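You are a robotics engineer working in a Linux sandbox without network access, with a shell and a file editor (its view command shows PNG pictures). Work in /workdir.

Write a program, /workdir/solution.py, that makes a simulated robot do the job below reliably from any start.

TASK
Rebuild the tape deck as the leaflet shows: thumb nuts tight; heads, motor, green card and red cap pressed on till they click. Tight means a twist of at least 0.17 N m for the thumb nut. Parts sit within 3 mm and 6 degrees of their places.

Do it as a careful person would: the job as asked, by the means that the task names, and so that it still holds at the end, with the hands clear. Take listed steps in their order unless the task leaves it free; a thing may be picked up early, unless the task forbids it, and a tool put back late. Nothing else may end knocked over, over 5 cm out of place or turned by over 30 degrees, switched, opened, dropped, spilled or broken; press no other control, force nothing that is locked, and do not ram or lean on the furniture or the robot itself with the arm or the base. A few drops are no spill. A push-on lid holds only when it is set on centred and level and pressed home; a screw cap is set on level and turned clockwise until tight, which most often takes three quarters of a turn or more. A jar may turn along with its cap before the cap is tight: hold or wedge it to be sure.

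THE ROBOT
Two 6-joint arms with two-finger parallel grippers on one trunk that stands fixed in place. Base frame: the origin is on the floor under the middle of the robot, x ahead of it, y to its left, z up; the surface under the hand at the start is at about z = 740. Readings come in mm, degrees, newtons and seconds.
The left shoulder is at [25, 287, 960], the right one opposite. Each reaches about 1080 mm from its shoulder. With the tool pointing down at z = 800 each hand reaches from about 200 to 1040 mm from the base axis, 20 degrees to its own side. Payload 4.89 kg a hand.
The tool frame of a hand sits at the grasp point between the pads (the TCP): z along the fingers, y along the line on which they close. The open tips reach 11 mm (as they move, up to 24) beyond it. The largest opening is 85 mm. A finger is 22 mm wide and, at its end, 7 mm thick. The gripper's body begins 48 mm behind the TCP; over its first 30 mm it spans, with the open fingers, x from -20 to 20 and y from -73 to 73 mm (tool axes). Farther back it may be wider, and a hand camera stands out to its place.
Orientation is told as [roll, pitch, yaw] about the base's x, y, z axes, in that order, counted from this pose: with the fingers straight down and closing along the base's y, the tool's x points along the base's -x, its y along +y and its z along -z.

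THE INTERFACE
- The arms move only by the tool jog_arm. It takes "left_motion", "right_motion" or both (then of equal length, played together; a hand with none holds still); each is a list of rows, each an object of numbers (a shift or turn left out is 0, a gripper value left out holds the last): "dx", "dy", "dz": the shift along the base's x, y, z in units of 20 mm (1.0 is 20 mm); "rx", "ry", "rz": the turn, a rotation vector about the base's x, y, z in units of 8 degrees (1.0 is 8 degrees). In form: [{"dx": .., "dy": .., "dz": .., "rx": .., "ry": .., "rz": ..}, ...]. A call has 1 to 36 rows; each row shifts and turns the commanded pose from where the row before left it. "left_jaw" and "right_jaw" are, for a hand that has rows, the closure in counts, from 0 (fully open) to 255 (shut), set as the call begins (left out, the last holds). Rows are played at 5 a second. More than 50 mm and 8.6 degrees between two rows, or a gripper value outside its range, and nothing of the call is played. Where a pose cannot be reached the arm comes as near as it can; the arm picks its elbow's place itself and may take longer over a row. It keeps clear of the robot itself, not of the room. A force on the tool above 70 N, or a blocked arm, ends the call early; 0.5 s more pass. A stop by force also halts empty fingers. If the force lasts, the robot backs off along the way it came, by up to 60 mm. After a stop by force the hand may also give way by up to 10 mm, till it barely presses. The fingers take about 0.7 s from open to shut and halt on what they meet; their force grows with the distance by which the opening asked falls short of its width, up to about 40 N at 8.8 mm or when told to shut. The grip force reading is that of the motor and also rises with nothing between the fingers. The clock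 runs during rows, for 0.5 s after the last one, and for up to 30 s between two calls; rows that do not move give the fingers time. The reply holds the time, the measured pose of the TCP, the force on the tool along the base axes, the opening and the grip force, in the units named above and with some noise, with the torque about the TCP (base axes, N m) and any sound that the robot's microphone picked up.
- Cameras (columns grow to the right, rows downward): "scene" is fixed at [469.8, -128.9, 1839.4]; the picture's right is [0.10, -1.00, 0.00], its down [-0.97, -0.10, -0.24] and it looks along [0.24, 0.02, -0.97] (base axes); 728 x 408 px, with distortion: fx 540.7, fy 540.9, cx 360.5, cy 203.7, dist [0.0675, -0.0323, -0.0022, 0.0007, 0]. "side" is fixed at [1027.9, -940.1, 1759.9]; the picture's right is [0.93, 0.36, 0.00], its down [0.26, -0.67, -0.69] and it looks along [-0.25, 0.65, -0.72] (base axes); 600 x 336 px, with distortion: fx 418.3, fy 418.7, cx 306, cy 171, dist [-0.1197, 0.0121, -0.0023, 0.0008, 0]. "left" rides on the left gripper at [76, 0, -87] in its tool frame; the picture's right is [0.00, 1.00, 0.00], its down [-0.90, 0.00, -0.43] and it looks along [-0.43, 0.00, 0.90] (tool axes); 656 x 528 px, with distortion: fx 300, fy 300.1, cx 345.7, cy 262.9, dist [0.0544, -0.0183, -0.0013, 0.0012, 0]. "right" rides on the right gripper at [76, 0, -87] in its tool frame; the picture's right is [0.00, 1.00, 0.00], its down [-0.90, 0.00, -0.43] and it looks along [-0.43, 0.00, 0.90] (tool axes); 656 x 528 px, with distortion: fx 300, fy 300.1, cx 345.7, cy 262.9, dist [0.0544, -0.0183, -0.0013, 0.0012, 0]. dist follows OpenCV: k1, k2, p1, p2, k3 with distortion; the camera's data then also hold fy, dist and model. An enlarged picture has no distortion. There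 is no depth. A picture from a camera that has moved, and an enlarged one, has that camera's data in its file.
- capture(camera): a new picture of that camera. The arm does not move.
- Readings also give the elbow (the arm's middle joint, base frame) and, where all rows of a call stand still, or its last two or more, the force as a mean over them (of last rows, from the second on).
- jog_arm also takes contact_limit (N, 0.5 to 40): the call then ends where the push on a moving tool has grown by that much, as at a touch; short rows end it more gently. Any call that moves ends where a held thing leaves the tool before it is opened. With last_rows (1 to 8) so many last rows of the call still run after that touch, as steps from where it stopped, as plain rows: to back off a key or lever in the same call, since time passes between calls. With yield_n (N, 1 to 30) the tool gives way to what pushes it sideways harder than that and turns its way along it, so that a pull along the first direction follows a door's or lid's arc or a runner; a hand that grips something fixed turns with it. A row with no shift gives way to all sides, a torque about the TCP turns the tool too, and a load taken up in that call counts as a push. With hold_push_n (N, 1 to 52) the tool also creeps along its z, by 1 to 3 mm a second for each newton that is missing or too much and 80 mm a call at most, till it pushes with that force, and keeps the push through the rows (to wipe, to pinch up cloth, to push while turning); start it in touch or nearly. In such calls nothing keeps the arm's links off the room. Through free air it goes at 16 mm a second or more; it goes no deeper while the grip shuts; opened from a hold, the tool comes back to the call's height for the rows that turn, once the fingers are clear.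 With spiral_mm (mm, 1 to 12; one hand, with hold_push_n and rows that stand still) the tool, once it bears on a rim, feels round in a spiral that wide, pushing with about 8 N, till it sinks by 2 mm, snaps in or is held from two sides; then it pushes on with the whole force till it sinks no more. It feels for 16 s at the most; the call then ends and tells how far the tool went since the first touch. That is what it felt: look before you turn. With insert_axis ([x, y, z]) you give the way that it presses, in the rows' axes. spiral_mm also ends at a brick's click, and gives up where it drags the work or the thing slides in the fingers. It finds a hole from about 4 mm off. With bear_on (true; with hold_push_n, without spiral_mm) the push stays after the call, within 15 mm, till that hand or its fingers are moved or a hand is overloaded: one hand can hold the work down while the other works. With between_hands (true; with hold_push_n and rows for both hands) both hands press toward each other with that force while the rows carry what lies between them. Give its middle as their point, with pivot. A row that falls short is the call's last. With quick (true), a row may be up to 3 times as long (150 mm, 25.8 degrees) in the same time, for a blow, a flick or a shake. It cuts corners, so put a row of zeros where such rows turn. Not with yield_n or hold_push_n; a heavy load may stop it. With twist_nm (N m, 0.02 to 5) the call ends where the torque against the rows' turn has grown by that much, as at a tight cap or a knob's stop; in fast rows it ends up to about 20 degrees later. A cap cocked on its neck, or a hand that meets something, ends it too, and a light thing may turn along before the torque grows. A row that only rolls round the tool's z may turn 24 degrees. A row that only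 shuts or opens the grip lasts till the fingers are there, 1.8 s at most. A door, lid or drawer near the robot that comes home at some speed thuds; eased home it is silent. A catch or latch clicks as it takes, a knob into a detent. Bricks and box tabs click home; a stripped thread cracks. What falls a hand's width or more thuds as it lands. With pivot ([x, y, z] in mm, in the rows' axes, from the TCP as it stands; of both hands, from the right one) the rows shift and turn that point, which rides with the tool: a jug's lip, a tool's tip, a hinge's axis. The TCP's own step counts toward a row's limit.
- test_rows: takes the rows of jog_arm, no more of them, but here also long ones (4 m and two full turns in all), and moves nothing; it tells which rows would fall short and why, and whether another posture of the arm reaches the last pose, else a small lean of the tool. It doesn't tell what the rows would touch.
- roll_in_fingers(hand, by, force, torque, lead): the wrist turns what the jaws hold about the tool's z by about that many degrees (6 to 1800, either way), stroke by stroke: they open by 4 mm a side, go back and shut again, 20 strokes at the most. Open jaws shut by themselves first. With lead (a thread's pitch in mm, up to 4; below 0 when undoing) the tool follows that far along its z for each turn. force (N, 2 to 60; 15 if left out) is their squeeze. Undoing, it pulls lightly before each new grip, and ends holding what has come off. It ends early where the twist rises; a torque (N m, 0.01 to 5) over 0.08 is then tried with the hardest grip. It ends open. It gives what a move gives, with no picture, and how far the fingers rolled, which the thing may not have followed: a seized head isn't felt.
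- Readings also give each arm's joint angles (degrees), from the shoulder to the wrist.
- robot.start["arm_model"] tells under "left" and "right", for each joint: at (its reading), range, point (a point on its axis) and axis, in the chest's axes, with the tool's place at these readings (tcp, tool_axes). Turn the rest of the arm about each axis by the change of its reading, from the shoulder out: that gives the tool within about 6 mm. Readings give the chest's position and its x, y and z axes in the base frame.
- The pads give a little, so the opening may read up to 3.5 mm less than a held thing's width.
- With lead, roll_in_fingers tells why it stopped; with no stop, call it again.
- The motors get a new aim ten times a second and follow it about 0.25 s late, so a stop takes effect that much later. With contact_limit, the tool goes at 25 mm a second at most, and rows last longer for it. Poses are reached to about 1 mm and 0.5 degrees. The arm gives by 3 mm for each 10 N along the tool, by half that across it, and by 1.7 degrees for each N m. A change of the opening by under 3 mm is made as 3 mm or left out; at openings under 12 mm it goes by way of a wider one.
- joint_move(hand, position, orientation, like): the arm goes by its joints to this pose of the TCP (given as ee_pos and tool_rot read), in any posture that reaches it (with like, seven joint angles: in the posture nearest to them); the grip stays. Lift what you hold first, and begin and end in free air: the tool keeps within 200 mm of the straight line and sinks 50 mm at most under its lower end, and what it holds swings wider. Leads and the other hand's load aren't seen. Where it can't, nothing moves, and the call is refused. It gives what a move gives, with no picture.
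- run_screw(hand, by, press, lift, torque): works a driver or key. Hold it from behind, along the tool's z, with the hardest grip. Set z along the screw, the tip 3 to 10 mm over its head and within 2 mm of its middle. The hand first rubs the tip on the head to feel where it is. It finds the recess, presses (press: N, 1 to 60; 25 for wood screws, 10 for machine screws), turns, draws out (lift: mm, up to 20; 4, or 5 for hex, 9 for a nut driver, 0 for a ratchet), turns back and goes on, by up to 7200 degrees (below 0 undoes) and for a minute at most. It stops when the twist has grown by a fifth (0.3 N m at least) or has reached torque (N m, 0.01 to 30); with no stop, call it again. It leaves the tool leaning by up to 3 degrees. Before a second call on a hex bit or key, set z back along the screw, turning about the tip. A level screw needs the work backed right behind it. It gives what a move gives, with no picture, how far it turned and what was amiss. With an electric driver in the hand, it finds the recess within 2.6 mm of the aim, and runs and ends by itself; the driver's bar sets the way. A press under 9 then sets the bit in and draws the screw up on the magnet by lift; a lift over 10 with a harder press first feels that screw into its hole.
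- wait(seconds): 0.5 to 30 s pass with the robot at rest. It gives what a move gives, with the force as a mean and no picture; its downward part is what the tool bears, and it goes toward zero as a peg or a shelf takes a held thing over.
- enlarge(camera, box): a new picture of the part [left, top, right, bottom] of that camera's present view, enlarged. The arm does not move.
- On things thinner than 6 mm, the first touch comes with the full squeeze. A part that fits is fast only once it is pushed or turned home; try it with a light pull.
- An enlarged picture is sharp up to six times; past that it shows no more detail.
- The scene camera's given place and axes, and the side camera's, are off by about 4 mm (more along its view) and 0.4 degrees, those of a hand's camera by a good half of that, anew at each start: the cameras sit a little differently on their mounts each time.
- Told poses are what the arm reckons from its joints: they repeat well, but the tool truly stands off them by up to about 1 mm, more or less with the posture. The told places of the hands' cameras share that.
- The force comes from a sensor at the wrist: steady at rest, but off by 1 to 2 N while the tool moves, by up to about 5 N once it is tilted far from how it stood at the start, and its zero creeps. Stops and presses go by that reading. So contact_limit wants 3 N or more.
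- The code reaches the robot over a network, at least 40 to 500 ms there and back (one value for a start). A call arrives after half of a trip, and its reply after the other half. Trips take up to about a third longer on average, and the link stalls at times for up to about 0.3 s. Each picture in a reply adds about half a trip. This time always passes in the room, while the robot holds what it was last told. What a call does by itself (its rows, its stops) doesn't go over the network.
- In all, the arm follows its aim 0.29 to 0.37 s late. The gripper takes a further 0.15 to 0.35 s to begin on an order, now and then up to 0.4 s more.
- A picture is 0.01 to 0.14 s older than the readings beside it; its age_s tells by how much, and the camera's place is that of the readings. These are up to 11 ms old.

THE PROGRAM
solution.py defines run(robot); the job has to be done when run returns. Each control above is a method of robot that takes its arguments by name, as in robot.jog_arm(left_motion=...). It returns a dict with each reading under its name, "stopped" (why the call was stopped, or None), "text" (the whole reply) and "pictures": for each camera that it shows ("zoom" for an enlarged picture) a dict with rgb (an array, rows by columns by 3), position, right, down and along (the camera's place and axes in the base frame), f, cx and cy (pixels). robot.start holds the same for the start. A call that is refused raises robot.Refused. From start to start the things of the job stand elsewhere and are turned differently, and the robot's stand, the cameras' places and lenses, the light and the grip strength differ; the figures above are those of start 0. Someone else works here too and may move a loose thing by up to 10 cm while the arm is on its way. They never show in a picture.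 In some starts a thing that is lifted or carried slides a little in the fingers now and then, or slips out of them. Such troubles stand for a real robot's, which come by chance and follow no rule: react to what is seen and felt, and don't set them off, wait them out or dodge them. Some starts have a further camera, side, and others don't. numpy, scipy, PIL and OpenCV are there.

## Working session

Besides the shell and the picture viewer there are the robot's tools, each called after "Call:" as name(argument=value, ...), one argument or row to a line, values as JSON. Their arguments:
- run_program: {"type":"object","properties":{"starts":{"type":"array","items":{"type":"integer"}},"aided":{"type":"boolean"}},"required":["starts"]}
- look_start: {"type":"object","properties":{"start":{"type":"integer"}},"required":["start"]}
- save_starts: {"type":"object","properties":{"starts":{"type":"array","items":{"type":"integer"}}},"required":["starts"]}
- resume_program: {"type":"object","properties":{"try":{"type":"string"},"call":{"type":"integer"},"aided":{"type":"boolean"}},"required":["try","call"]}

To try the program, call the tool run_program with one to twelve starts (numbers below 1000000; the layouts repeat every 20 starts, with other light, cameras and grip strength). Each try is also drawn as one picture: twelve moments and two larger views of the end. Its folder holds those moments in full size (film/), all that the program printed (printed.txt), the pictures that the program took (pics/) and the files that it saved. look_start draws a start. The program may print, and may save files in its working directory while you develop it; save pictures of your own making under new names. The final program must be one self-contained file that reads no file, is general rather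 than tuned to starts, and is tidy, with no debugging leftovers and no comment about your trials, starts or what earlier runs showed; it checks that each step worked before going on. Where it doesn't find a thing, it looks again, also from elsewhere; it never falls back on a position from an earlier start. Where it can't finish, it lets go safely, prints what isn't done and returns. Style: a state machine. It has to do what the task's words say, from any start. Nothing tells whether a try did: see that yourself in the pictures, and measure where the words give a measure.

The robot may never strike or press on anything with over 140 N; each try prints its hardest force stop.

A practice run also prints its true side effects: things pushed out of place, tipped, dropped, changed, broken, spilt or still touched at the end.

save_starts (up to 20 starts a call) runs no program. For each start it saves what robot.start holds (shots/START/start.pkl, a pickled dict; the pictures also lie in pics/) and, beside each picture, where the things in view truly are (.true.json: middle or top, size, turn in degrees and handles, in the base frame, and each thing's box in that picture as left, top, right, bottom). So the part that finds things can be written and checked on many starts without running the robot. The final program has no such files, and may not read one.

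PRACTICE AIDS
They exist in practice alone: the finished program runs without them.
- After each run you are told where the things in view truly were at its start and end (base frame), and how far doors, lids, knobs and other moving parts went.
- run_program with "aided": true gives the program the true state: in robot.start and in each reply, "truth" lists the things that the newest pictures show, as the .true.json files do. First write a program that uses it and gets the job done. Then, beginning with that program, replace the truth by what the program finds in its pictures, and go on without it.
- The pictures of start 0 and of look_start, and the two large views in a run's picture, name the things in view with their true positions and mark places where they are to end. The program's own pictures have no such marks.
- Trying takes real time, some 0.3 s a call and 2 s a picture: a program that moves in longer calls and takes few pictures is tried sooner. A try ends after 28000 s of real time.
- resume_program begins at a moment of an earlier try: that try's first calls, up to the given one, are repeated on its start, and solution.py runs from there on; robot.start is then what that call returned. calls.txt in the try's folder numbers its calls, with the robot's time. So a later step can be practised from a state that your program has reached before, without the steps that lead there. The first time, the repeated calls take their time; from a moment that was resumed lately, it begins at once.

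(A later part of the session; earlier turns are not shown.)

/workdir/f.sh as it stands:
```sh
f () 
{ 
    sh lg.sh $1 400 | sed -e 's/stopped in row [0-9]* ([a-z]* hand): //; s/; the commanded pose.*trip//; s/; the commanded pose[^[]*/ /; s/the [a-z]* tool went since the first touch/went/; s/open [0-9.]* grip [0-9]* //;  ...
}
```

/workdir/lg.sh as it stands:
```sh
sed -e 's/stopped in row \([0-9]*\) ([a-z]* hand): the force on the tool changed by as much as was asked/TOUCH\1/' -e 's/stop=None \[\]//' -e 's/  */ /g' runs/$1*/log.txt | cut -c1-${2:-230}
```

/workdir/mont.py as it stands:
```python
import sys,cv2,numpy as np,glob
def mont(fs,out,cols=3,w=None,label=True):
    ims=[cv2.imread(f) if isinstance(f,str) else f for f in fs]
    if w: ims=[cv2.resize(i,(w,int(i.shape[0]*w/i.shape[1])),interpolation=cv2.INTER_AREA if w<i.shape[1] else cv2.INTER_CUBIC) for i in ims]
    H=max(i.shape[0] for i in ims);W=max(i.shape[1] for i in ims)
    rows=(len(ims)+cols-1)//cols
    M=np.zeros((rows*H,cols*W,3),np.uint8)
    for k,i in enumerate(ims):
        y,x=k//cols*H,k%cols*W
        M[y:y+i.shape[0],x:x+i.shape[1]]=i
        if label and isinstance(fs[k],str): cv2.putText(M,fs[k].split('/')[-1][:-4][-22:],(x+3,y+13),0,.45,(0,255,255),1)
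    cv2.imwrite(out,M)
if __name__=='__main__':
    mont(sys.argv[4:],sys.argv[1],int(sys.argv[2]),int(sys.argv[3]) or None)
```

```bash
cd /workdir && for s in 54 55 56 57 58 59 60 61; do echo "--- $s"; grep -n -E 'TROUBLE|DOUBT|hunt|Traceback|== (search|inspect|retake|push|find_deck|survey)|END|thud|crack' runs/027_start$s/log.txt | cut -c1-200; done
```

```text
--- 54
2:== survey [dull drum half] call 0 t=0 real=0
187:   SOUND 224 ['heard: thud']
188:  TROUBLE the right arm was stopped in row 8 (right hand): the held thing left the tool; the commanded pose is now the measured one open 0.0 grip 32 F [0.1, -0.6, 0.2] M [0.07, -0.01, -0.01] stop=
190:== search [audio head] call 226 t=578 real=624
193:== inspect [audio head] call 228 t=581 real=627
194:  #74 hunt [ 872. -285.  752.] [-0.  0.  1.] 0.80 | [ 872. -285.  752.] [ 0.01  0.01 -1.  ] 0.53 | [ 874. -285.  754.] [ 0.86  0.51 -0.04] 0.44
236:  TROUBLE the left arm was stopped in row 6 (left hand): the held thing left the tool; the commanded pose is now the measured one open 0.0 grip 28 F [0.4, 0.1, -0.6] M [-0.01, 0.06, -0.01] stop=st
238:== search [erase head] call 277 t=704 real=758
241:== inspect [erase head] call 279 t=706 real=761
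242:  #91 hunt [793. 126. 748.] [-0.19 -0.98 -0.02] 0.85 | [793. 126. 748.] [0.19 0.98 0.01] 0.61 | [792. 117. 748.] [ 0.18  0.98 -0.03] 0.49
252:== inspect [erase head] call 297 t=756 real=803
253:  #96 hunt [801. 125. 752.] [-0. -0.  1.] 0.95 | [801. 125. 752.] [ 0.02  0.01 -1.  ] 0.64 | [801. 120. 757.] [ 0.    0.99 -0.11] 0.48
358:   SOUND 403 ['heard: thud']
359:  TROUBLE the right arm was stopped in row 8 (right hand): the held thing left the tool; the commanded pose is now the measured one open 0.0 grip 29 F [-2.1, -1.3, 1.4] M [0.24, -0.15, 0.25] stop=
361:== search [motor] call 405 t=979 real=1010
364:== inspect [motor] call 407 t=983 real=1012
365:  #134 hunt [ 838. -226.  752.] [-0.16 -0.99 -0.01] 0.80 | [ 838. -224.  755.] [-0.12 -0.92 -0.36] 0.43 | [ 839. -228.  754.] [-0.04 -0.97  0.23] 0.39
375:== inspect [motor] call 425 t=1030 real=1053
376:  #139 hunt [ 828. -275.  756.] [0. 0. 1.] 0.84 | [ 827. -275.  758.] [-0.01  0.   -1.  ] 0.51 | [ 824. -269.  758.] [-0.26  0.51 -0.82] 0.30
613:END real=2329 wall=20:53:20 mem=346
--- 55
2:== survey [dull drum half] call 0 t=0 real=0
39:== search [shiny drum half] call 75 t=154 real=115
320:== inspect [motor] call 345 t=840 real=896
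321:  #117 hunt [ 927. -375.  752.] [-0.    1.    0.02] 0.74 | [ 927. -382.  752.] [ 0.01 -1.   -0.03] 0.50 | [ 928. -378.  749.] [ 0.11  0.97 -0.2 ] 0.34
331:== inspect [motor] call 363 t=885 real=929
332:  #122 hunt [ 900. -350.  755.] [0.01 0.   1.  ] 0.74 | [ 900. -350.  758.] [-0.    0.01 -1.  ] 0.47 | [ 903. -350.  757.] [-0.61 -0.03  0.79] 0.31
342:== inspect [motor] call 381 t=932 real=964
343:  #127 hunt [ 874. -325.  756.] [0. 0. 1.] 0.86 | [ 874. -325.  758.] [-0.01  0.01 -1.  ] 0.51 | [ 874. -325.  749.] [-0.   -0.01 -1.  ] 0.45
504:  TROUBLE the fingers missed the thumb nut open 0.0 grip 24 F [0.4, 0.8, -0.5] M [-0.11, 0.09, 0.01] stop=None []
506:== search [thumb nut] call 531 t=1226 real=1260
566:END real=2332 wall=20:53:25 mem=336
--- 56
2:== survey [dull drum half] call 0 t=0 real=0
44:  TROUBLE the fingers missed the shiny drum half open 0.0 grip 21 F [1.1, 0.0, -0.1] M [-0.03, 0.15, 0.01] stop=None []
46:== search [shiny drum half] call 82 t=190 real=136
287:== push [red cap] call 318 t=901 real=953
330:== search [motor] call 360 t=988 real=1044
332:  #120 hunt 
334:== search [motor] call 368 t=1010 real=1058
336:  #124 hunt 
338:== search [motor] call 377 t=1038 real=1074
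340:  #128 hunt [ 992. -714.  796.] [-0.23  0.96 -0.16] 0.10 | [ 998. -723.  756.] [ 0.08 -0.05 -1.  ] 0.10 | [ 972. -749.  803.] [ 0.21 -0.15 -0.97] 0.10
342:== search [motor] call 386 t=1062 real=1110
344:  #132 hunt [ 992. -751.  791.] [ 0.09 -0.15 -0.98] 0.20 | [ 993. -751.  788.] [ 0.08 -0.14 -0.99] 0.18 | [ 992. -749.  799.] [ 0.96  0.27 -0.09] 0.17
346:== search [motor] call 394 t=1102 real=1172
348:  #136 hunt [1110. -601.  750.] [ 0.7  -0.01  0.72] 0.22 | [1106. -611.  754.] [ 0.7  -0.01  0.71] 0.21 | [1106. -596.  753.] [ 0.7  -0.02  0.71] 0.21
350:== search [motor] call 402 t=1153 real=1244
352:  #140 hunt [1099. -620.  760.] [ 0.75 -0.01  0.66] 0.27 | [1098. -611.  762.] [ 0.75 -0.01  0.66] 0.22 | [1104. -621.  755.] [ 0.71 -0.03  0.7 ] 0.21
354:== search [motor] call 410 t=1204 real=1305
586:END real=2714 wall=20:59:31 mem=348
--- 57
2:== survey [dull drum half] call 0 t=0 real=0
168:== inspect [audio head] call 192 t=540 real=535
169:  #68 hunt [ 825. -225.  748.] [-0. -1. -0.] 0.81 | [ 825. -234.  748.] [-0.    1.   -0.05] 0.47 | [ 825. -222.  744.] [0.01 0.55 0.83] 0.32
179:== inspect [audio head] call 210 t=603 real=599
180:  #73 hunt [ 825. -225.  752.] [0. 0. 1.] 0.82 | [ 825. -225.  752.] [ 0.01  0.01 -1.  ] 0.61 | [ 824. -224.  754.] [-0.  1.  0.] 0.48
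481:  TROUBLE the bridge bar does not go on open 18.0 grip 39 F [-2.6, 0.9, 7.6] M [0.06, -0.11, 0.0] stop=None []
495:  TROUBLE the bridge bar does not go on open 18.0 grip 39 F [0.0, -0.2, 7.4] M [0.03, -0.07, 0.01] stop=None []
507:  TROUBLE the bridge bar does not go on open 18.0 grip 39 F [0.7, -0.3, 5.9] M [0.09, -0.11, 0.0] stop=None []
595:END real=2597 wall=20:57:34 mem=364
--- 58
2:== survey [dull drum half] call 0 t=0 real=0
161:  TROUBLE the right arm was stopped in row 5 (right hand): the held thing left the tool; the commanded pose is now the measured one open 0.0 grip 23 F [-0.6, -0.7, -0.5] M [0.05, -0.04, 0.02] stop
163:== search [audio head] call 190 t=545 real=599
166:== inspect [audio head] call 192 t=550 real=603
167:  #68 hunt [ 522. -570.  748.] [0.59 0.81 0.  ] 0.78 | [ 521. -571.  748.] [-0.58 -0.79 -0.2 ] 0.44 | [ 527. -563.  748.] [-0.59 -0.81 -0.02] 0.37
177:== inspect [audio head] call 210 t=604 real=655
178:  #73 hunt [ 575. -450.  752.] [-0.  0.  1.] 0.81 | [ 575. -450.  752.] [ 0.03 -0.01 -1.  ] 0.57 | [ 575. -450.  752.] [0.47 0.87 0.14] 0.48
275:== inspect [green card] call 304 t=807 real=867
276:  #108 hunt [750. 175. 745.] [ 0.86  0.5  -0.07] 0.67 | [750. 176. 747.] [ 0.81  0.35 -0.46] 0.44 | [744. 174. 755.] [-0.52 -0.3  -0.8 ] 0.42
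286:== inspect [green card] call 322 t=881 real=934
287:  #113 hunt [750. 176. 766.] [ 0.03 -0.01 -1.  ] 0.43 | [751. 178. 768.] [-0.31 -0.56 -0.77] 0.43 | [750. 172. 764.] [-0.01  0.49 -0.87] 0.43
297:== inspect [green card] call 340 t=945 real=989
298:  #118 hunt [746. 167. 745.] [ 0.47  0.88 -0.08] 0.76 | [746. 168. 743.] [0.46 0.85 0.26] 0.47 | [746. 168. 746.] [ 0.4   0.76 -0.52] 0.44
307:  TROUBLE the green card does not come to lie well open 46.0 grip 0 F [0.3, -0.8, 0.0] M [0.05, 0.07, -0.04] stop=None []
309:== search [green card] call 359 t=1021 real=1065
312:== inspect [green card] call 362 t=1031 real=1070
313:  #124 hunt [753. 176. 761.] [-0.79  0.61 -0.08] 0.37 | [742. 183. 758.] [ 0.36  0.45 -0.81] 0.36 | [747. 180. 758.] [ 0.78 -0.63  0.02] 0.36
314:  TROUBLE no hand can take the green card where it lies open 46.0 grip 0 F [-0.1, -0.2, 0.4] M [0.03, -0.02, 0.02] stop=None ['3.64 times; it has an f, cx and cy of its own']
316:== search [green card] call 368 t=1046 real=1107
319:== inspect [green card] call 370 t=1075 real=1122
320:  #128 hunt [749. 173. 765.] [ 0.24  0.42 -0.87] 0.42 | [751. 176. 755.] [-0. -0.  1.] 0.40 | [750. 174. 766.] [-0.03  0.03 -1.  ] 0.39
329:  TROUBLE the green card does not come to lie well open 46.0 grip 0 F [-0.7, -0.4, -2.8] M [0.04, 0.17, -0.05] stop=None []
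331:== search [green card] call 390 t=1144 real=1190
334:== inspect [green card] call 392 t=1147 real=1193
335:  #134 hunt [750. 175. 745.] [ 1.   -0.   -0.09] 0.70 | [750. 175. 747.] [ 0.89 -0.03 -0.45] 0.41
344:  TROUBLE the green card does not come to lie well open 48.0 grip 0 F [1.2, 0.5, -0.8] M [-0.06, 0.14, 0.0] stop=None []
346:== search [green card] call 412 t=1228 real=1277
349:== inspect [green card] call 414 t=1232 real=1281
350:  #140 hunt [750. 174. 746.] [ 0.85  0.52 -0.06] 0.67 | [749. 175. 750.] [0.87 0.49 0.01] 0.43 | [751. 174. 746.] [0.87 0.42 0.25] 0.35
359:  TROUBLE the green card does not come to lie well open 46.0 grip 0 F [2.2, 0.7, 4.1] M [-0.07, 0.64, -0.08] stop=None []
361:== search [green card] call 434 t=1309 real=1355
364:== inspect [green card] call 436 t=1313 real=1358
365:  #146 hunt [751. 183. 755.] [-0. -0.  1.] 0.48 | [750. 184. 757.] [0.02 0.29 0.96] 0.32 | [752. 181. 757.] [-0.19  0.22  0.96] 0.30
389:== search [motor] call 461 t=1380 real=1450
622:END real=2938 wall=21:03:30 mem=359
--- 59
2:== survey [dull drum half] call 0 t=0 real=0
463:== search [thumb nut] call 464 t=1043 real=1093
523:END real=2174 wall=20:50:30 mem=343
--- 60
2:== survey [dull drum half] call 0 t=0 real=0
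280:== inspect [green card] call 305 t=749 real=800
281:  #104 hunt [775. 126. 745.] [ 0.5  -0.86 -0.08] 0.63
291:== inspect [green card] call 324 t=827 real=869
292:  #109 hunt [773. 119. 763.] [ 0.51 -0.   -0.86] 0.48 | [772. 119. 766.] [ 0.51  0.01 -0.86] 0.47 | [773. 115. 762.] [ 0.43 -0.22 -0.87] 0.36
302:== inspect [green card] call 343 t=900 real=933
303:  #114 hunt [800. 129. 745.] [ 0.01  0.99 -0.11] 0.64 | [800. 129. 746.] [ 0.    0.91 -0.41] 0.46 | [800. 124. 756.] [0.02 0.36 0.93] 0.36
312:  TROUBLE the green card does not come to lie well open 48.0 grip 0 F [-0.8, -1.8, 0.2] M [0.13, -0.15, 0.09] stop=None ['stops so far: 1, the hardest at 70 N']
314:== search [green card] call 362 t=964 real=989
317:== inspect [green card] call 364 t=969 real=993
318:  #120 hunt [776. 127. 755.] [ 0. -0.  1.] 0.42 | [776. 127. 759.] [-0.01 -0.1   0.99] 0.41 | [774. 124. 766.] [-0.02 -0.02 -1.  ] 0.40
510:  TROUBLE the left arm was stopped in row 4 (left hand): the held thing left the tool; the commanded pose is now the measured one open 0.0 grip 27 F [0.2, -0.2, 0.9] M [0.03, 0.03, 0.02] stop=stop
512:== search [bridge bar] call 554 t=1338 real=1418
515:== inspect [bridge bar] call 556 t=1342 real=1421
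516:  #194 hunt [554. -32. 744.] [ 0. -0.  1.] 0.95 | [553. -40. 744.] [-0. -0.  1.] 0.82 | [552. -46. 744.] [ 0. -0.  1.] 0.77
596:END real=2616 wall=20:57:53 mem=350
--- 61
2:== survey [dull drum half] call 0 t=0 real=0
224:== inspect [erase head] call 257 t=643 real=648
225:  #86 hunt [774. 250. 747.] [-0.02 -1.   -0.01] 0.90 | [774. 250. 747.] [ 0.02  1.   -0.  ] 0.75 | [774. 251. 751.] [ 0.03 -0.8   0.59] 0.52
235:== inspect [erase head] call 275 t=701 real=708
236:  #91 hunt [775. 251. 752.] [-0. -0.  1.] 0.93 | [775. 251. 752.] [ 0.    0.01 -1.  ] 0.63 | [775. 246. 757.] [ 0.  1. -0.] 0.48
608:END real=2549 wall=20:57:00 mem=336
```

View /workdir/runs/027_start60/film.png

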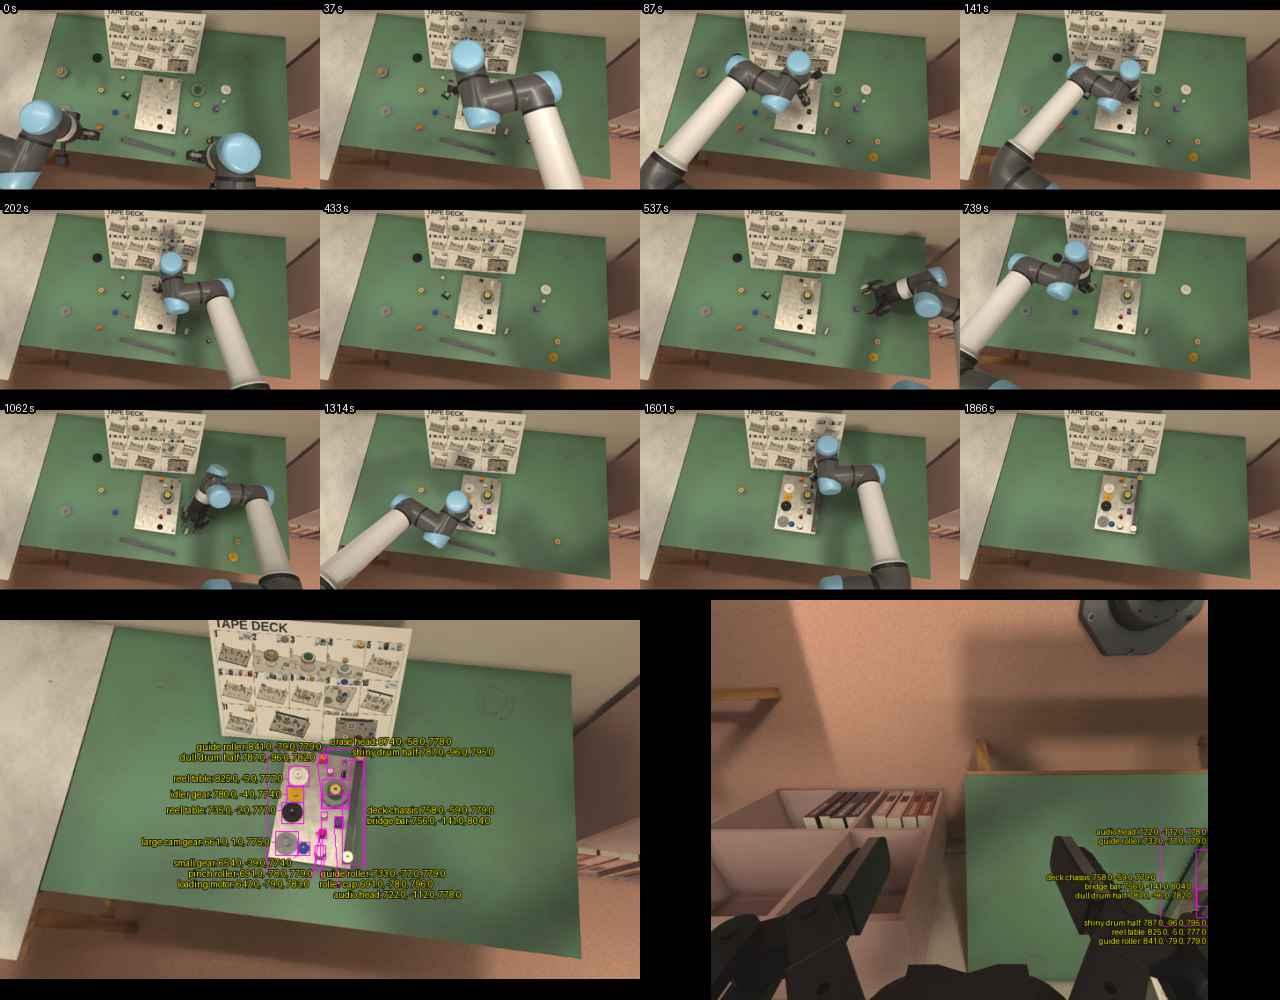

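```bash
cd /workdir && . ./f.sh; sed -n 462,530p runs/027_start57/log.txt | sed -e 's/stopped in row [0-9]* ([a-z]* hand): //; s/; the commanded pose.*trip//; s/; the commanded pose[^[]*/ /; s/ real=.*//' | cut -c1-220; echo; sed -n 272,296p runs/027_start56/log.txt | sed -e 's/stopped in row [0-9]* ([a-z]* hand): //; s/; the commanded pose.*trip//; s/; the commanded pose[^[]*/ /; s/ real=.*//' | cut -c1-220
```

```text
== approach [bridge bar] call 477 t=1172
  #177 [('thumb nut', 0.87), ('bridge ba', 0.93)]
== pick [bridge bar] call 479 t=1176
  plan left 0.9 w18 (572,-39,765 y-90 l0) (807,-30,824 y98 l0) mounts
   gripped open 18.0 grip 39 F [-0.7, 0.2, 0.1] M [0.02, -0.09, 0.02] stop=None []
  #178 held [-18.86  -0.14  25.3 ] change [ 5.99  0.12 -0.   -0.    0.   -0.07] support 0.96 [0.85 0.9 ]
   lifted open 18.0 grip 39 F [-0.8, 0.4, -1.7] M [0.02, -0.13, -0.02] stop=None []
== aim [bridge bar] call 485 t=1187
  #179 held [-18.86  -0.18  25.3 ] change [-0.   -0.04  0.    0.   -0.    0.01] support 0.91 [0.97 0.91]
  #180 deck change [-1.04  0.93  0.    0.    0.    0.11] support 0.94
  #181 held [-18.86  -0.19  25.3 ] change [-0.   -0.01  0.    0.   -0.    0.01] support 0.93 [0.99 0.91]
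  #182 deck change [ 0.21 -0.2  -0.   -0.    0.   -0.01] support 0.92
== lower [bridge bar] call 489 t=1196
   entry off [-0.26  0.2  23.77 -0.   -0.    0.14] open 18.0 grip 38 F [-0.7, 0.3, -1.3] M [-0.03, -0.11, 0.01] stop=None []
   lowered off [-0.16  0.3  18.47  0.01 -0.1   0.14] open 18.0 grip 39 F [-0.5, 0.2, -0.2] M [0.05, -0.11, -0.03] stop=the force on the tool changed by as much as was asked []
   wiggled off [ 0.24  0.7  18.37  0.04 -0.3   0.14] open 18.0 grip 39 F [0.7, -0.1, 7.8] M [0.03, -0.1, -0.01] stop=None []
   spiral off [-2.66  0.1  17.27  0.09  0.01 -0.76] open 18.0 grip 38 F [-0.9, -2.4, 5.7] M [0.0, -0.14, 0.04] stop=None ['the left tool went since the first touch: [-2.5, -0.4, -1.1]']
   straightened off [-2.26  1.   17.37  0.14 -0.28  0.14] open 18.0 grip 39 F [-1.3, -0.9, 5.5] M [0.14, -0.07, -0.18] stop=None []
   wiggled off [-2.06  1.8  17.07  0.14 -0.28  0.54] open 18.0 grip 39 F [-2.6, 0.9, 7.6] M [0.06, -0.11, 0.0] stop=None []
  TROUBLE the bridge bar does not go on open 18.0 grip 39 F [-2.6, 0.9, 7.6] M [0.06, -0.11, 0.0] stop=None []
== recover [bridge bar] call 497 t=1231
== aim [bridge bar] call 498 t=1232
  #183 held [-18.86  -0.14  25.3 ] change [-0.    0.05 -0.   -0.   -0.    0.02] support 0.93 [0.99 0.93]
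  #184 deck change [-0.11  0.04 -0.    0.    0.   -0.03] support 0.85
  #185 held [-18.86  -0.14  25.3 ] change [ 0.   -0.    0.    0.   -0.    0.01] support 0.93 [0.99 0.92]
  #186 deck change [-0.03 -0.28  0.   -0.    0.    0.01] support 0.93
== lower [bridge bar] call 502 t=1236
   entry off [ 0.33 -0.67 23.47  0.14 -0.28  0.04] open 18.0 grip 39 F [-1.0, 0.9, -2.0] M [-0.11, -0.16, 0.0] stop=None []
   lowered off [ 0.33 -0.17 17.27 -0.16  0.38  0.04] open 18.0 grip 39 F [-1.2, 0.1, 0.6] M [0.03, -0.08, 0.01] stop=the force on the tool changed by as much as was asked []
   wiggled off [ 0.43 -0.07 17.27 -0.12  0.08 -0.06] open 18.0 grip 39 F [-0.5, 0.3, 8.1] M [0.12, -0.1, 0.02] stop=None []
   spiral off [ 0.33  2.83 16.37  0.01 -0.1  -0.56] open 18.0 grip 39 F [-2.5, -1.9, 6.5] M [0.07, -0.08, -0.05] stop=None ['the left tool went since the first touch: [-0.2, 2.9, -0.9]']
   straightened off [ 1.33  3.43 16.17  0.08  0.11  0.14] open 18.0 grip 38 F [-2.6, 1.6, 6.3] M [0.0, -0.11, -0.17] stop=None []
   wiggled off [ 1.63  3.93 16.27 -0.   -0.    0.44] open 18.0 grip 39 F [0.0, -0.2, 7.4] M [0.03, -0.07, 0.01] stop=None []
  TROUBLE the bridge bar does not go on open 18.0 grip 39 F [0.0, -0.2, 7.4] M [0.03, -0.07, 0.01] stop=None []
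== recover [bridge bar] call 510 t=1271
== aim [bridge bar] call 511 t=1273
  #187 held [-18.86  -0.12  25.3 ] change [-0.    0.02 -0.    0.   -0.    0.  ] support 0.93 [0.99 0.93]
  #188 deck change [ 0.16  0.39 -0.    0.    0.   -0.04] support 0.92
  #189 held [-18.86  -0.12  25.3 ] change [-0.    0.01 -0.   -0.   -0.    0.  ] support 0.93 [0.99 0.93]
  #190 deck change [ 0.15 -0.27 -0.    0.    0.   -0.03] support 0.92
== lower [bridge bar] call 515 t=1277
   entry off [-0.09  0.3  23.47 -0.13  0.18  0.  ] open 18.0 grip 38 F [-0.8, 0.8, -2.0] M [-0.08, -0.11, -0.01] stop=None []
   lowered off [ 0.61  0.1  16.27 -0.13  0.18  0.  ] open 18.0 grip 39 F [-0.9, -0.1, -0.7] M [0.17, -0.07, 0.0] stop=the force on the tool changed by as much as was asked []
   wiggled off [ 0.81  0.   16.27 -0.1  -0.01  0.  ] open 18.0 grip 39 F [0.0, -0.1, 7.4] M [0.05, -0.13, -0.02] stop=None []
   wiggled off [ 0.61  0.3  16.17 -0.1  -0.01  0.  ] open 18.0 grip 39 F [0.7, -0.3, 5.9] M [0.09, -0.11, 0.0] stop=None []
  TROUBLE the bridge bar does not go on open 18.0 grip 39 F [0.7, -0.3, 5.9] M [0.09, -0.11, 0.0] stop=None []
== recover [bridge bar] call 520 t=1291
== set_aside [bridge bar] call 521 t=1293
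  #191 held [-18.86  -0.13  25.3 ] change [-0.   -0.02 -0.   -0.    0.   -0.01] support 0.98 [1.04 0.97]
   put open 18.0 grip 39 F [-0.7, 0.6, -0.3] M [0.0, -0.09, 0.0] stop=the force on the tool changed by as much as was asked []
== choose [bridge bar] call 527 t=1308
== approach [bridge bar] call 527 t=1308
  #192 [('thumb nut', 0.87), ('bridge ba', 0.94)]
== pick [bridge bar] call 529 t=1310
  plan left 0.9 w18 (572,-46,765 y-90 l0) (807,-29,824 y98 l0) mounts
   gripped open 18.0 grip 39 F [-1.2, 0.6, -0.7] M [-0.14, -0.14, -0.03] stop=None []
  #193 held [-18.81  -0.14  24.5 ] change [ 6.   -0.09 -0.   -0.    0.    0.11] support 0.97 [0.85 0.91]
   lifted open 18.0 grip 39 F [-1.1, 0.4, -2.0] M [0.0, -0.15, -0.01] stop=None []
== aim [bridge bar] call 535 t=1321
  #194 held [-18.81  -0.16  24.5 ] change [-0.   -0.02  0.   -0.   -0.    0.02] support 0.91 [0.97 0.92]
  #195 deck change [-0.14  0.25 -0.    0.    0.    0.06] support 0.91
  #196 held [-18.81  -0.18  24.5 ] change [-0.   -0.02  0.    0.   -0.    0.02] support 0.91 [0.97 0.9 ]
  #197 deck change [-0.12 -0.17 -0.    0.    0.   -0.04] support 0.94
== lower [bridge bar] call 539 t=1330
   entry off [ 0.34 -0.02 23.18 -0.24  0.27 -0.27] open 18.0 grip 39 F [-1.3, 0.3, -2.1] M [-0.05, -0.18, -0.01] stop=None []
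   lowered off [ 0.44 -0.12 18.68 -0.12  0.09 -0.17] open 18.0 grip 39 F [-1.2, 0.8, -0.3] M [-0.2, -0.15, -0.03] stop=the force on the tool changed by as much as was asked []
   wiggled off [ 0.34 -0.22 18.58 -0.09 -0.11 -0.17] open 18.0 grip 39 F [0.1, 0.3, 7.2] M [0.01, -0.08, 0.03] stop=None []
   spiral off [ 0.34 -5.62 -0.12 -0.44  0.24 -0.07] open 18.0 grip 39 F [-0.8, 0.2, 0.3] M [0.2, -0.06, 0.05] stop=it sank and bears again, or is held from two sides ['the left tool went since the first touch: [0.0, -5.3
   straightened off [ 0.44 -5.82  0.08 -0.3  -0.04 -0.07] open 18.0 grip 39 F [-1.0, 0.4, -0.1] M [-0.18, -0.18, 0.01] stop=None []

  #99 deck change [-0.28  0.35  0.   -0.   -0.    0.05] support 0.84
== lower [red cap] call 306 t=878
   entry off [ 0.55  0.33 12.16  0.22 -0.01  0.35] open 12.8 grip 28 F [0.4, -0.6, -0.6] M [0.09, 0.08, -0.03] stop=None []
   lowered off [-0.25  0.13  1.76 -0.13  0.18 -0.25] open 12.8 grip 29 F [0.2, -0.5, -0.1] M [0.06, 0.03, -0.03] stop=the force on the tool changed by as much as was asked []
== press [red cap] call 310 t=886
   pushed off [-0.05  0.23  1.46 -0.32 -0.17 -0.25] open 12.8 grip 30 F [-2.8, 2.6, 21.1] M [0.13, 0.09, -0.03] stop=None []
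   pushed off [ 0.25  0.23 -0.64 -0.55 -0.61 -0.15] open 12.8 grip 28 F [-1.2, 2.5, 32.7] M [0.08, -0.01, -0.05] stop=None []
   pushed off [ 0.15  0.23 -0.64 -0.55 -0.61 -0.15] open 12.8 grip 29 F [-3.0, 3.9, 39.8] M [0.14, 0.05, -0.04] stop=None []
  #100 deck change [-0.04  0.12  0.01 -0.   -0.    0.02] support 0.84
  #101 rise *1.1:0.87 1.2:0.87 8.3:0.25
== release [red cap] call 314 t=894
  #102 pre [ 0.13  0.51 -0.66] support 0.84
== check [red cap] call 317 t=901
  #103 deck change [-0.03 -0.16  0.01 -0.   -0.   -0.1 ] support 0.90
  #104 rise *1.5:0.89 1.6:0.90 1.7:0.89
== push [red cap] call 318 t=901
   SOUND 322 ['heard: snap']
   pushed top off [ 0.4  -0.02  0.95 -0.19 -0.35 -0.1 ] open 0.0 grip 19 F [-5.9, 5.1, 29.4] M [0.22, 0.27, -0.04] stop=None []
  #105 deck change [ 0.24  0.01  0.01 -0.   -0.   -0.06] support 0.86
  #106 rise *-0.3:0.89 -0.2:0.89 6.7:0.41
== next_step [red cap] call 325 t=915
== choose [green card] call 325 t=915
== approach [green card] call 325 t=915
  #107 [('idler gea', 0.68), ('guide rol_', 0.63), ('white ree', 0.79), ('bridge ba', 0.82), ('thumb nut', 0.66), ('guide rol_', 0.58), ('green car_', 0.75)]
== pick [green card] call 327 t=920
```

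```bash
cd /workdir && ls runs/027_start57/dbg/17[789]* runs/027_start57/dbg/18[12]*; python3 mont.py tmp/o.png 2 760 runs/027_start57/dbg/17[789]* runs/027_start57/dbg/181*; grep -h -A4 "== pick \[bridge" runs/02[07]_*/log.txt runs/019*/log.txt | grep -E 'held' | cut -c1-150
```

```text
runs/027_start57/dbg/177_scene.jpg
runs/027_start57/dbg/178_held_bridge_bar.jpg
runs/027_start57/dbg/179_held_bridge_bar.jpg
runs/027_start57/dbg/181_held_bridge_bar.jpg
runs/027_start57/dbg/182_deck.jpg
  #139 held [-26.05   0.39  24.95] change [-0.5   0.33 -0.    0.   -0.   -0.  ] support 0.86 [0.69 0.86]
  #141 held [-24.79   0.19  24.53] change [-0.35  0.06  0.    0.   -0.01  0.13] support 0.90 [0.84 0.9 ]
  #140 held [-26.08  -0.02  25.35] change [-0.49 -0.44 -0.   -0.    0.01  0.08] support 0.91 [0.83 0.9 ]
  #139 held [-25.55   0.27  24.36] change [-0.7   0.46  0.   -0.   -0.    0.19] support 0.74 [0.66 0.73]
  #138 held [-25.75  -0.21  24.72] change [-0.82 -0.4  -0.01 -0.    0.01 -0.03] support 0.92 [0.83 0.91]
  #141 held [-25.89   0.06  24.35] change [-0.58  0.62 -0.    0.    0.    0.12] support 0.87 [0.8  0.86]
  #202 held [-25.26   0.15  25.35] change [-0.13  0.28  0.   -0.   -0.   -0.63] support 0.57 [0.45 0.56]
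  #184 held [-25.64  -0.21  24.8 ] change [-0.52 -0.15 -0.   -0.   -0.01  0.23] support 0.79 [0.73 0.78]
  #202 held [-25.68  -0.02  25.13] change [-1.    0.42  0.    0.    0.    0.06] support 0.83 [0.71 0.81]
  #178 held [-18.86  -0.14  25.3 ] change [ 5.99  0.12 -0.   -0.    0.   -0.07] support 0.96 [0.85 0.9 ]
  #193 held [-18.81  -0.14  24.5 ] change [ 6.   -0.09 -0.   -0.    0.    0.11] support 0.97 [0.85 0.91]
  #216 held [-25.3    0.14  25.35] change [-0.72 -0.45 -0.    0.    0.01 -0.05] support 0.85 [0.78 0.84]
  #168 held [-26.04  -0.22  24.45] change [-0.8  -0.66 -0.    0.    0.01 -0.29] support 0.89 [0.79 0.88]
  #192 held [-25.26  -0.01  24.29] change [-0.2   0.01  0.   -0.    0.   -0.04] support 0.81 [0.7  0.81]
  TROUBLE the left arm was stopped in row 4 (left hand): the held thing left the tool; the commanded pose is now the measured one open 0.0 grip 27 F [
  #197 held [-24.72  -0.1   24.86] change [-0.2   0.29  0.    0.   -0.   -0.14] support 0.81 [0.7 0.8]
  #193 held [-25.12  -0.04  24.8 ] change [-0.24  0.17 -0.    0.   -0.    0.06] support 0.85 [0.81 0.85]
  #148 held [-25.59  -0.44  24.6 ] change [-0.44 -0.53 -0.   -0.01  0.02 -0.13] support 0.74 0.73
  #307 held [-25.38   0.33  24.27] change [-0.33  0.05 -0.    0.    0.    0.11] support 0.81 0.8
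  #149 held [-25.73  -0.21  25.08] change [-0.48  0.18  0.    0.    0.   -0.18] support 0.83 0.82
  #153 held [-25.27  -0.46  25.19] change [-0.6   0.39 -0.01  0.01 -0.   -0.03] support 0.80 0.79
  #1288 held [-25.37   0.13  24.95] change [-0.69 -0.31 -0.   -0.    0.01 -0.07] support 0.95 0.93
```

View /workdir/tmp/o.png

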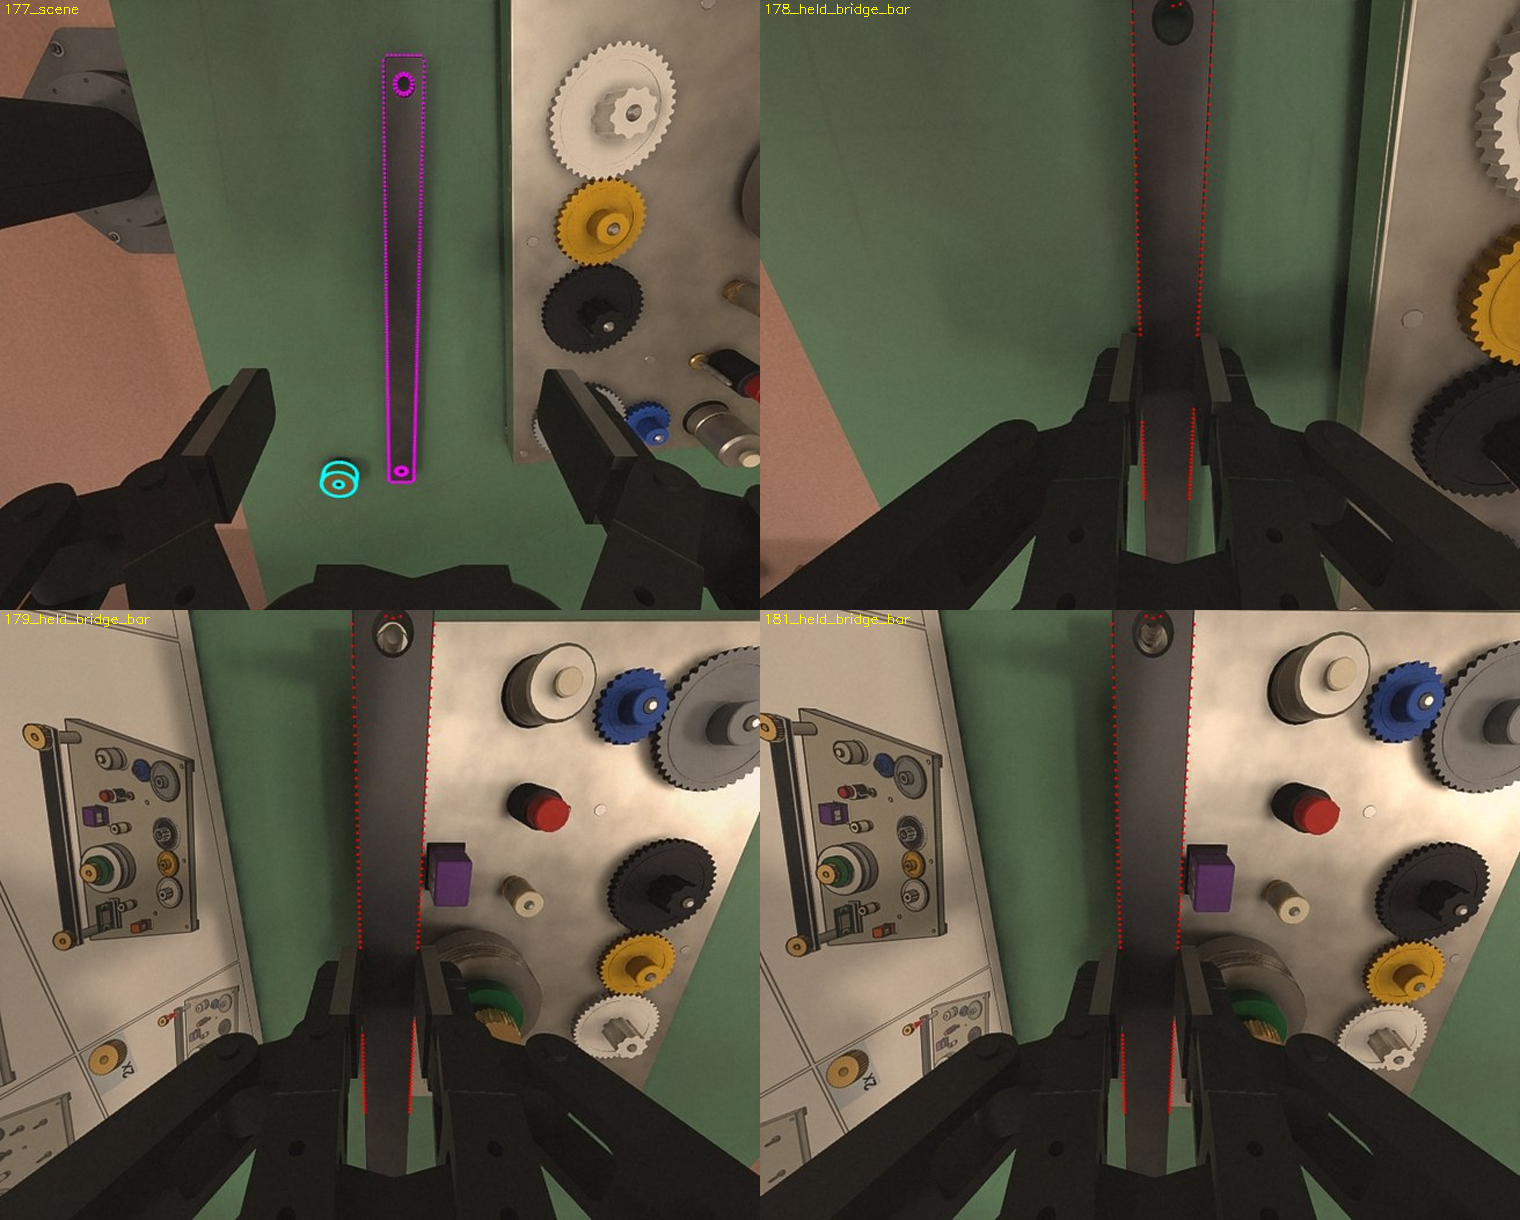

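```bash
cd /workdir && python3 mont.py tmp/o.png 3 520 runs/027_start58/dbg/11[345]* runs/027_start60/dbg/109* runs/027_start60/dbg/11[01]*; . ./f.sh; f 027_start60 285 362 170
```

```text
== press [red cap] call 285 t=708
 SOUND 286 ['heard: snap']
 pushed off [-0.65 -0.05 0.36 0.19 -0.36 0.07] F [-3.7, 0.6, 18.9] M [-0.05, 0.1, 0.0] stop=None ['stops so far: 1, the hardest at 70 N']
 #98 pre [ 0.29 -0.35 0.37] support 0.94
 #99 deck change [-0.16 -0.27 0. 0. 0. -0.05] support 0.91
 #100 rise *-0.1:0.94 0.2:0.96 7.0:0.44
== next_step [red cap] call 290 t=715
== approach [green card] call 290 t=715
 #101 [('green car_', 0.76)]
== pick [green card] call 293 t=727
 plan left 1.4 w40 (786,100,764 y-28 l5) (776,124,764 y-60 l5) aside
 gripped F [-0.1, -0.2, 0.5] M [0.04, -0.04, 0.03] stop=None ['stops so far: 1, the hardest at 70 N']
 #102 held [16.59 -0.11 19.27] change [ 2.28 0.07 0.21 -0. -0. 0.05] support 0.70 [0.05 0.68]
== set_aside [green card] call 299 t=738
 #103 held [16.59 -0.07 19.27] change [-0. 0.04 0. -0. -0. 0. ] support 0.70 [0.76 0.68]
 put F [-0.5, -0.2, 1.8] M [0.0, -0.04, 0.03] stop=TOUCH7 ['stops so far: 1, the hardest at 70 N']
== inspect [green card] call 305 t=749
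 #104 hunt [775. 126. 745.] [ 0.5 -0.86 -0.08] 0.63
== pick [green card] call 311 t=765
 plan right 7.9 w40 (781,115,764 y-60 l50) (756,125,766 y0 l-45) aside
 gripped F [0.8, 2.6, 0.5] M [-0.27, -0.04, 0.22] stop=None ['stops so far: 1, the hardest at 70 N']
 #107 held [ 4.71 0.16 33.29] change [ 0.85 1.5 1.02 0.13 -0. -0.12] support 0.68 [0.08 0.66]
== set_aside [green card] call 318 t=814
 #108 held [ 4.71 0.23 33.29] change [ 0. 0.08 0. -0. -0. -0. ] support 0.74 [0.8 0.73]
 put F [-0.6, 0.5, -0.8] M [-0.09, -0.23, -0.02] stop=TOUCH7 ['stops so far: 1, the hardest at 70 N']
== inspect [green card] call 324 t=827
 #109 hunt [773. 119. 763.] [ 0.51 -0. -0.86] 0.48 | [772. 119. 766.] [ 0.51 0.01 -0.86] 0.47 | [773. 115. 762.] [ 0.43 -0.22 -0.87] 0.36
== pick [green card] call 330 t=840
 plan left 3.5 w40 (788,119,778 y-0 l20) (800,129,765 y-90 l-35) aside
 gripped F [0.0, -0.8, 3.6] M [0.17, -0.01, 0.01] stop=None ['stops so far: 1, the hardest at 70 N']
 #112 held [17.72 0.21 8.58] change [-2.03 -0.02 -0.72 0. -0. -0.01] support 0.53 [0.13 0.5 ]
== set_aside [green card] call 337 t=887
 #113 held [17.72 0.21 8.58] change [ 0. 0. -0. 0. -0. -0.] support 0.58 [0.64 0.58]
 put F [-0.5, -0.7, 0.7] M [0.09, -0.09, 0.14] stop=TOUCH3 ['stops so far: 1, the hardest at 70 N']
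== inspect [green card] call 343 t=900
 #114 hunt [800. 129. 745.] [ 0.01 0.99 -0.11] 0.64 | [800. 129. 746.] [ 0. 0.91 -0.41] 0.46 | [800. 124. 756.] [0.02 0.36 0.93] 0.36
== pick [green card] call 349 t=917
 plan left 7.1 w40 (800,140,765 y-90 l-41) (785,143,764 y60 l55) aside
 gripped F [-0.9, -0.6, 0.3] M [0.07, -0.15, 0.21] stop=None ['stops so far: 1, the hardest at 70 N']
 #117 held [-6.05 -0.21 29.69] change [ 1.09 0.11 -0.97 0. -0.02 0. ] support 0.86 [0.42 0.84]
== set_aside [green card] call 355 t=949
 #118 held [-6.05 -0.17 29.69] change [ 0. 0.04 0. -0. -0. 0. ] support 0.71 [0.77 0.71]
 put F [-1.2, -1.6, 1.1] M [0.1, -0.19, 0.18] stop=TOUCH6 ['stops so far: 1, the hardest at 70 N']
 TROUBLE the green card does not come to lie well F [-0.8, -1.8, 0.2] M [0.13, -0.15, 0.09] stop=None ['stops so far: 1, the hardest at 70 N']
== search [green card] call 362 t=964
 #119 [('small gea', 0.71), ('green car', 0.81)]
```

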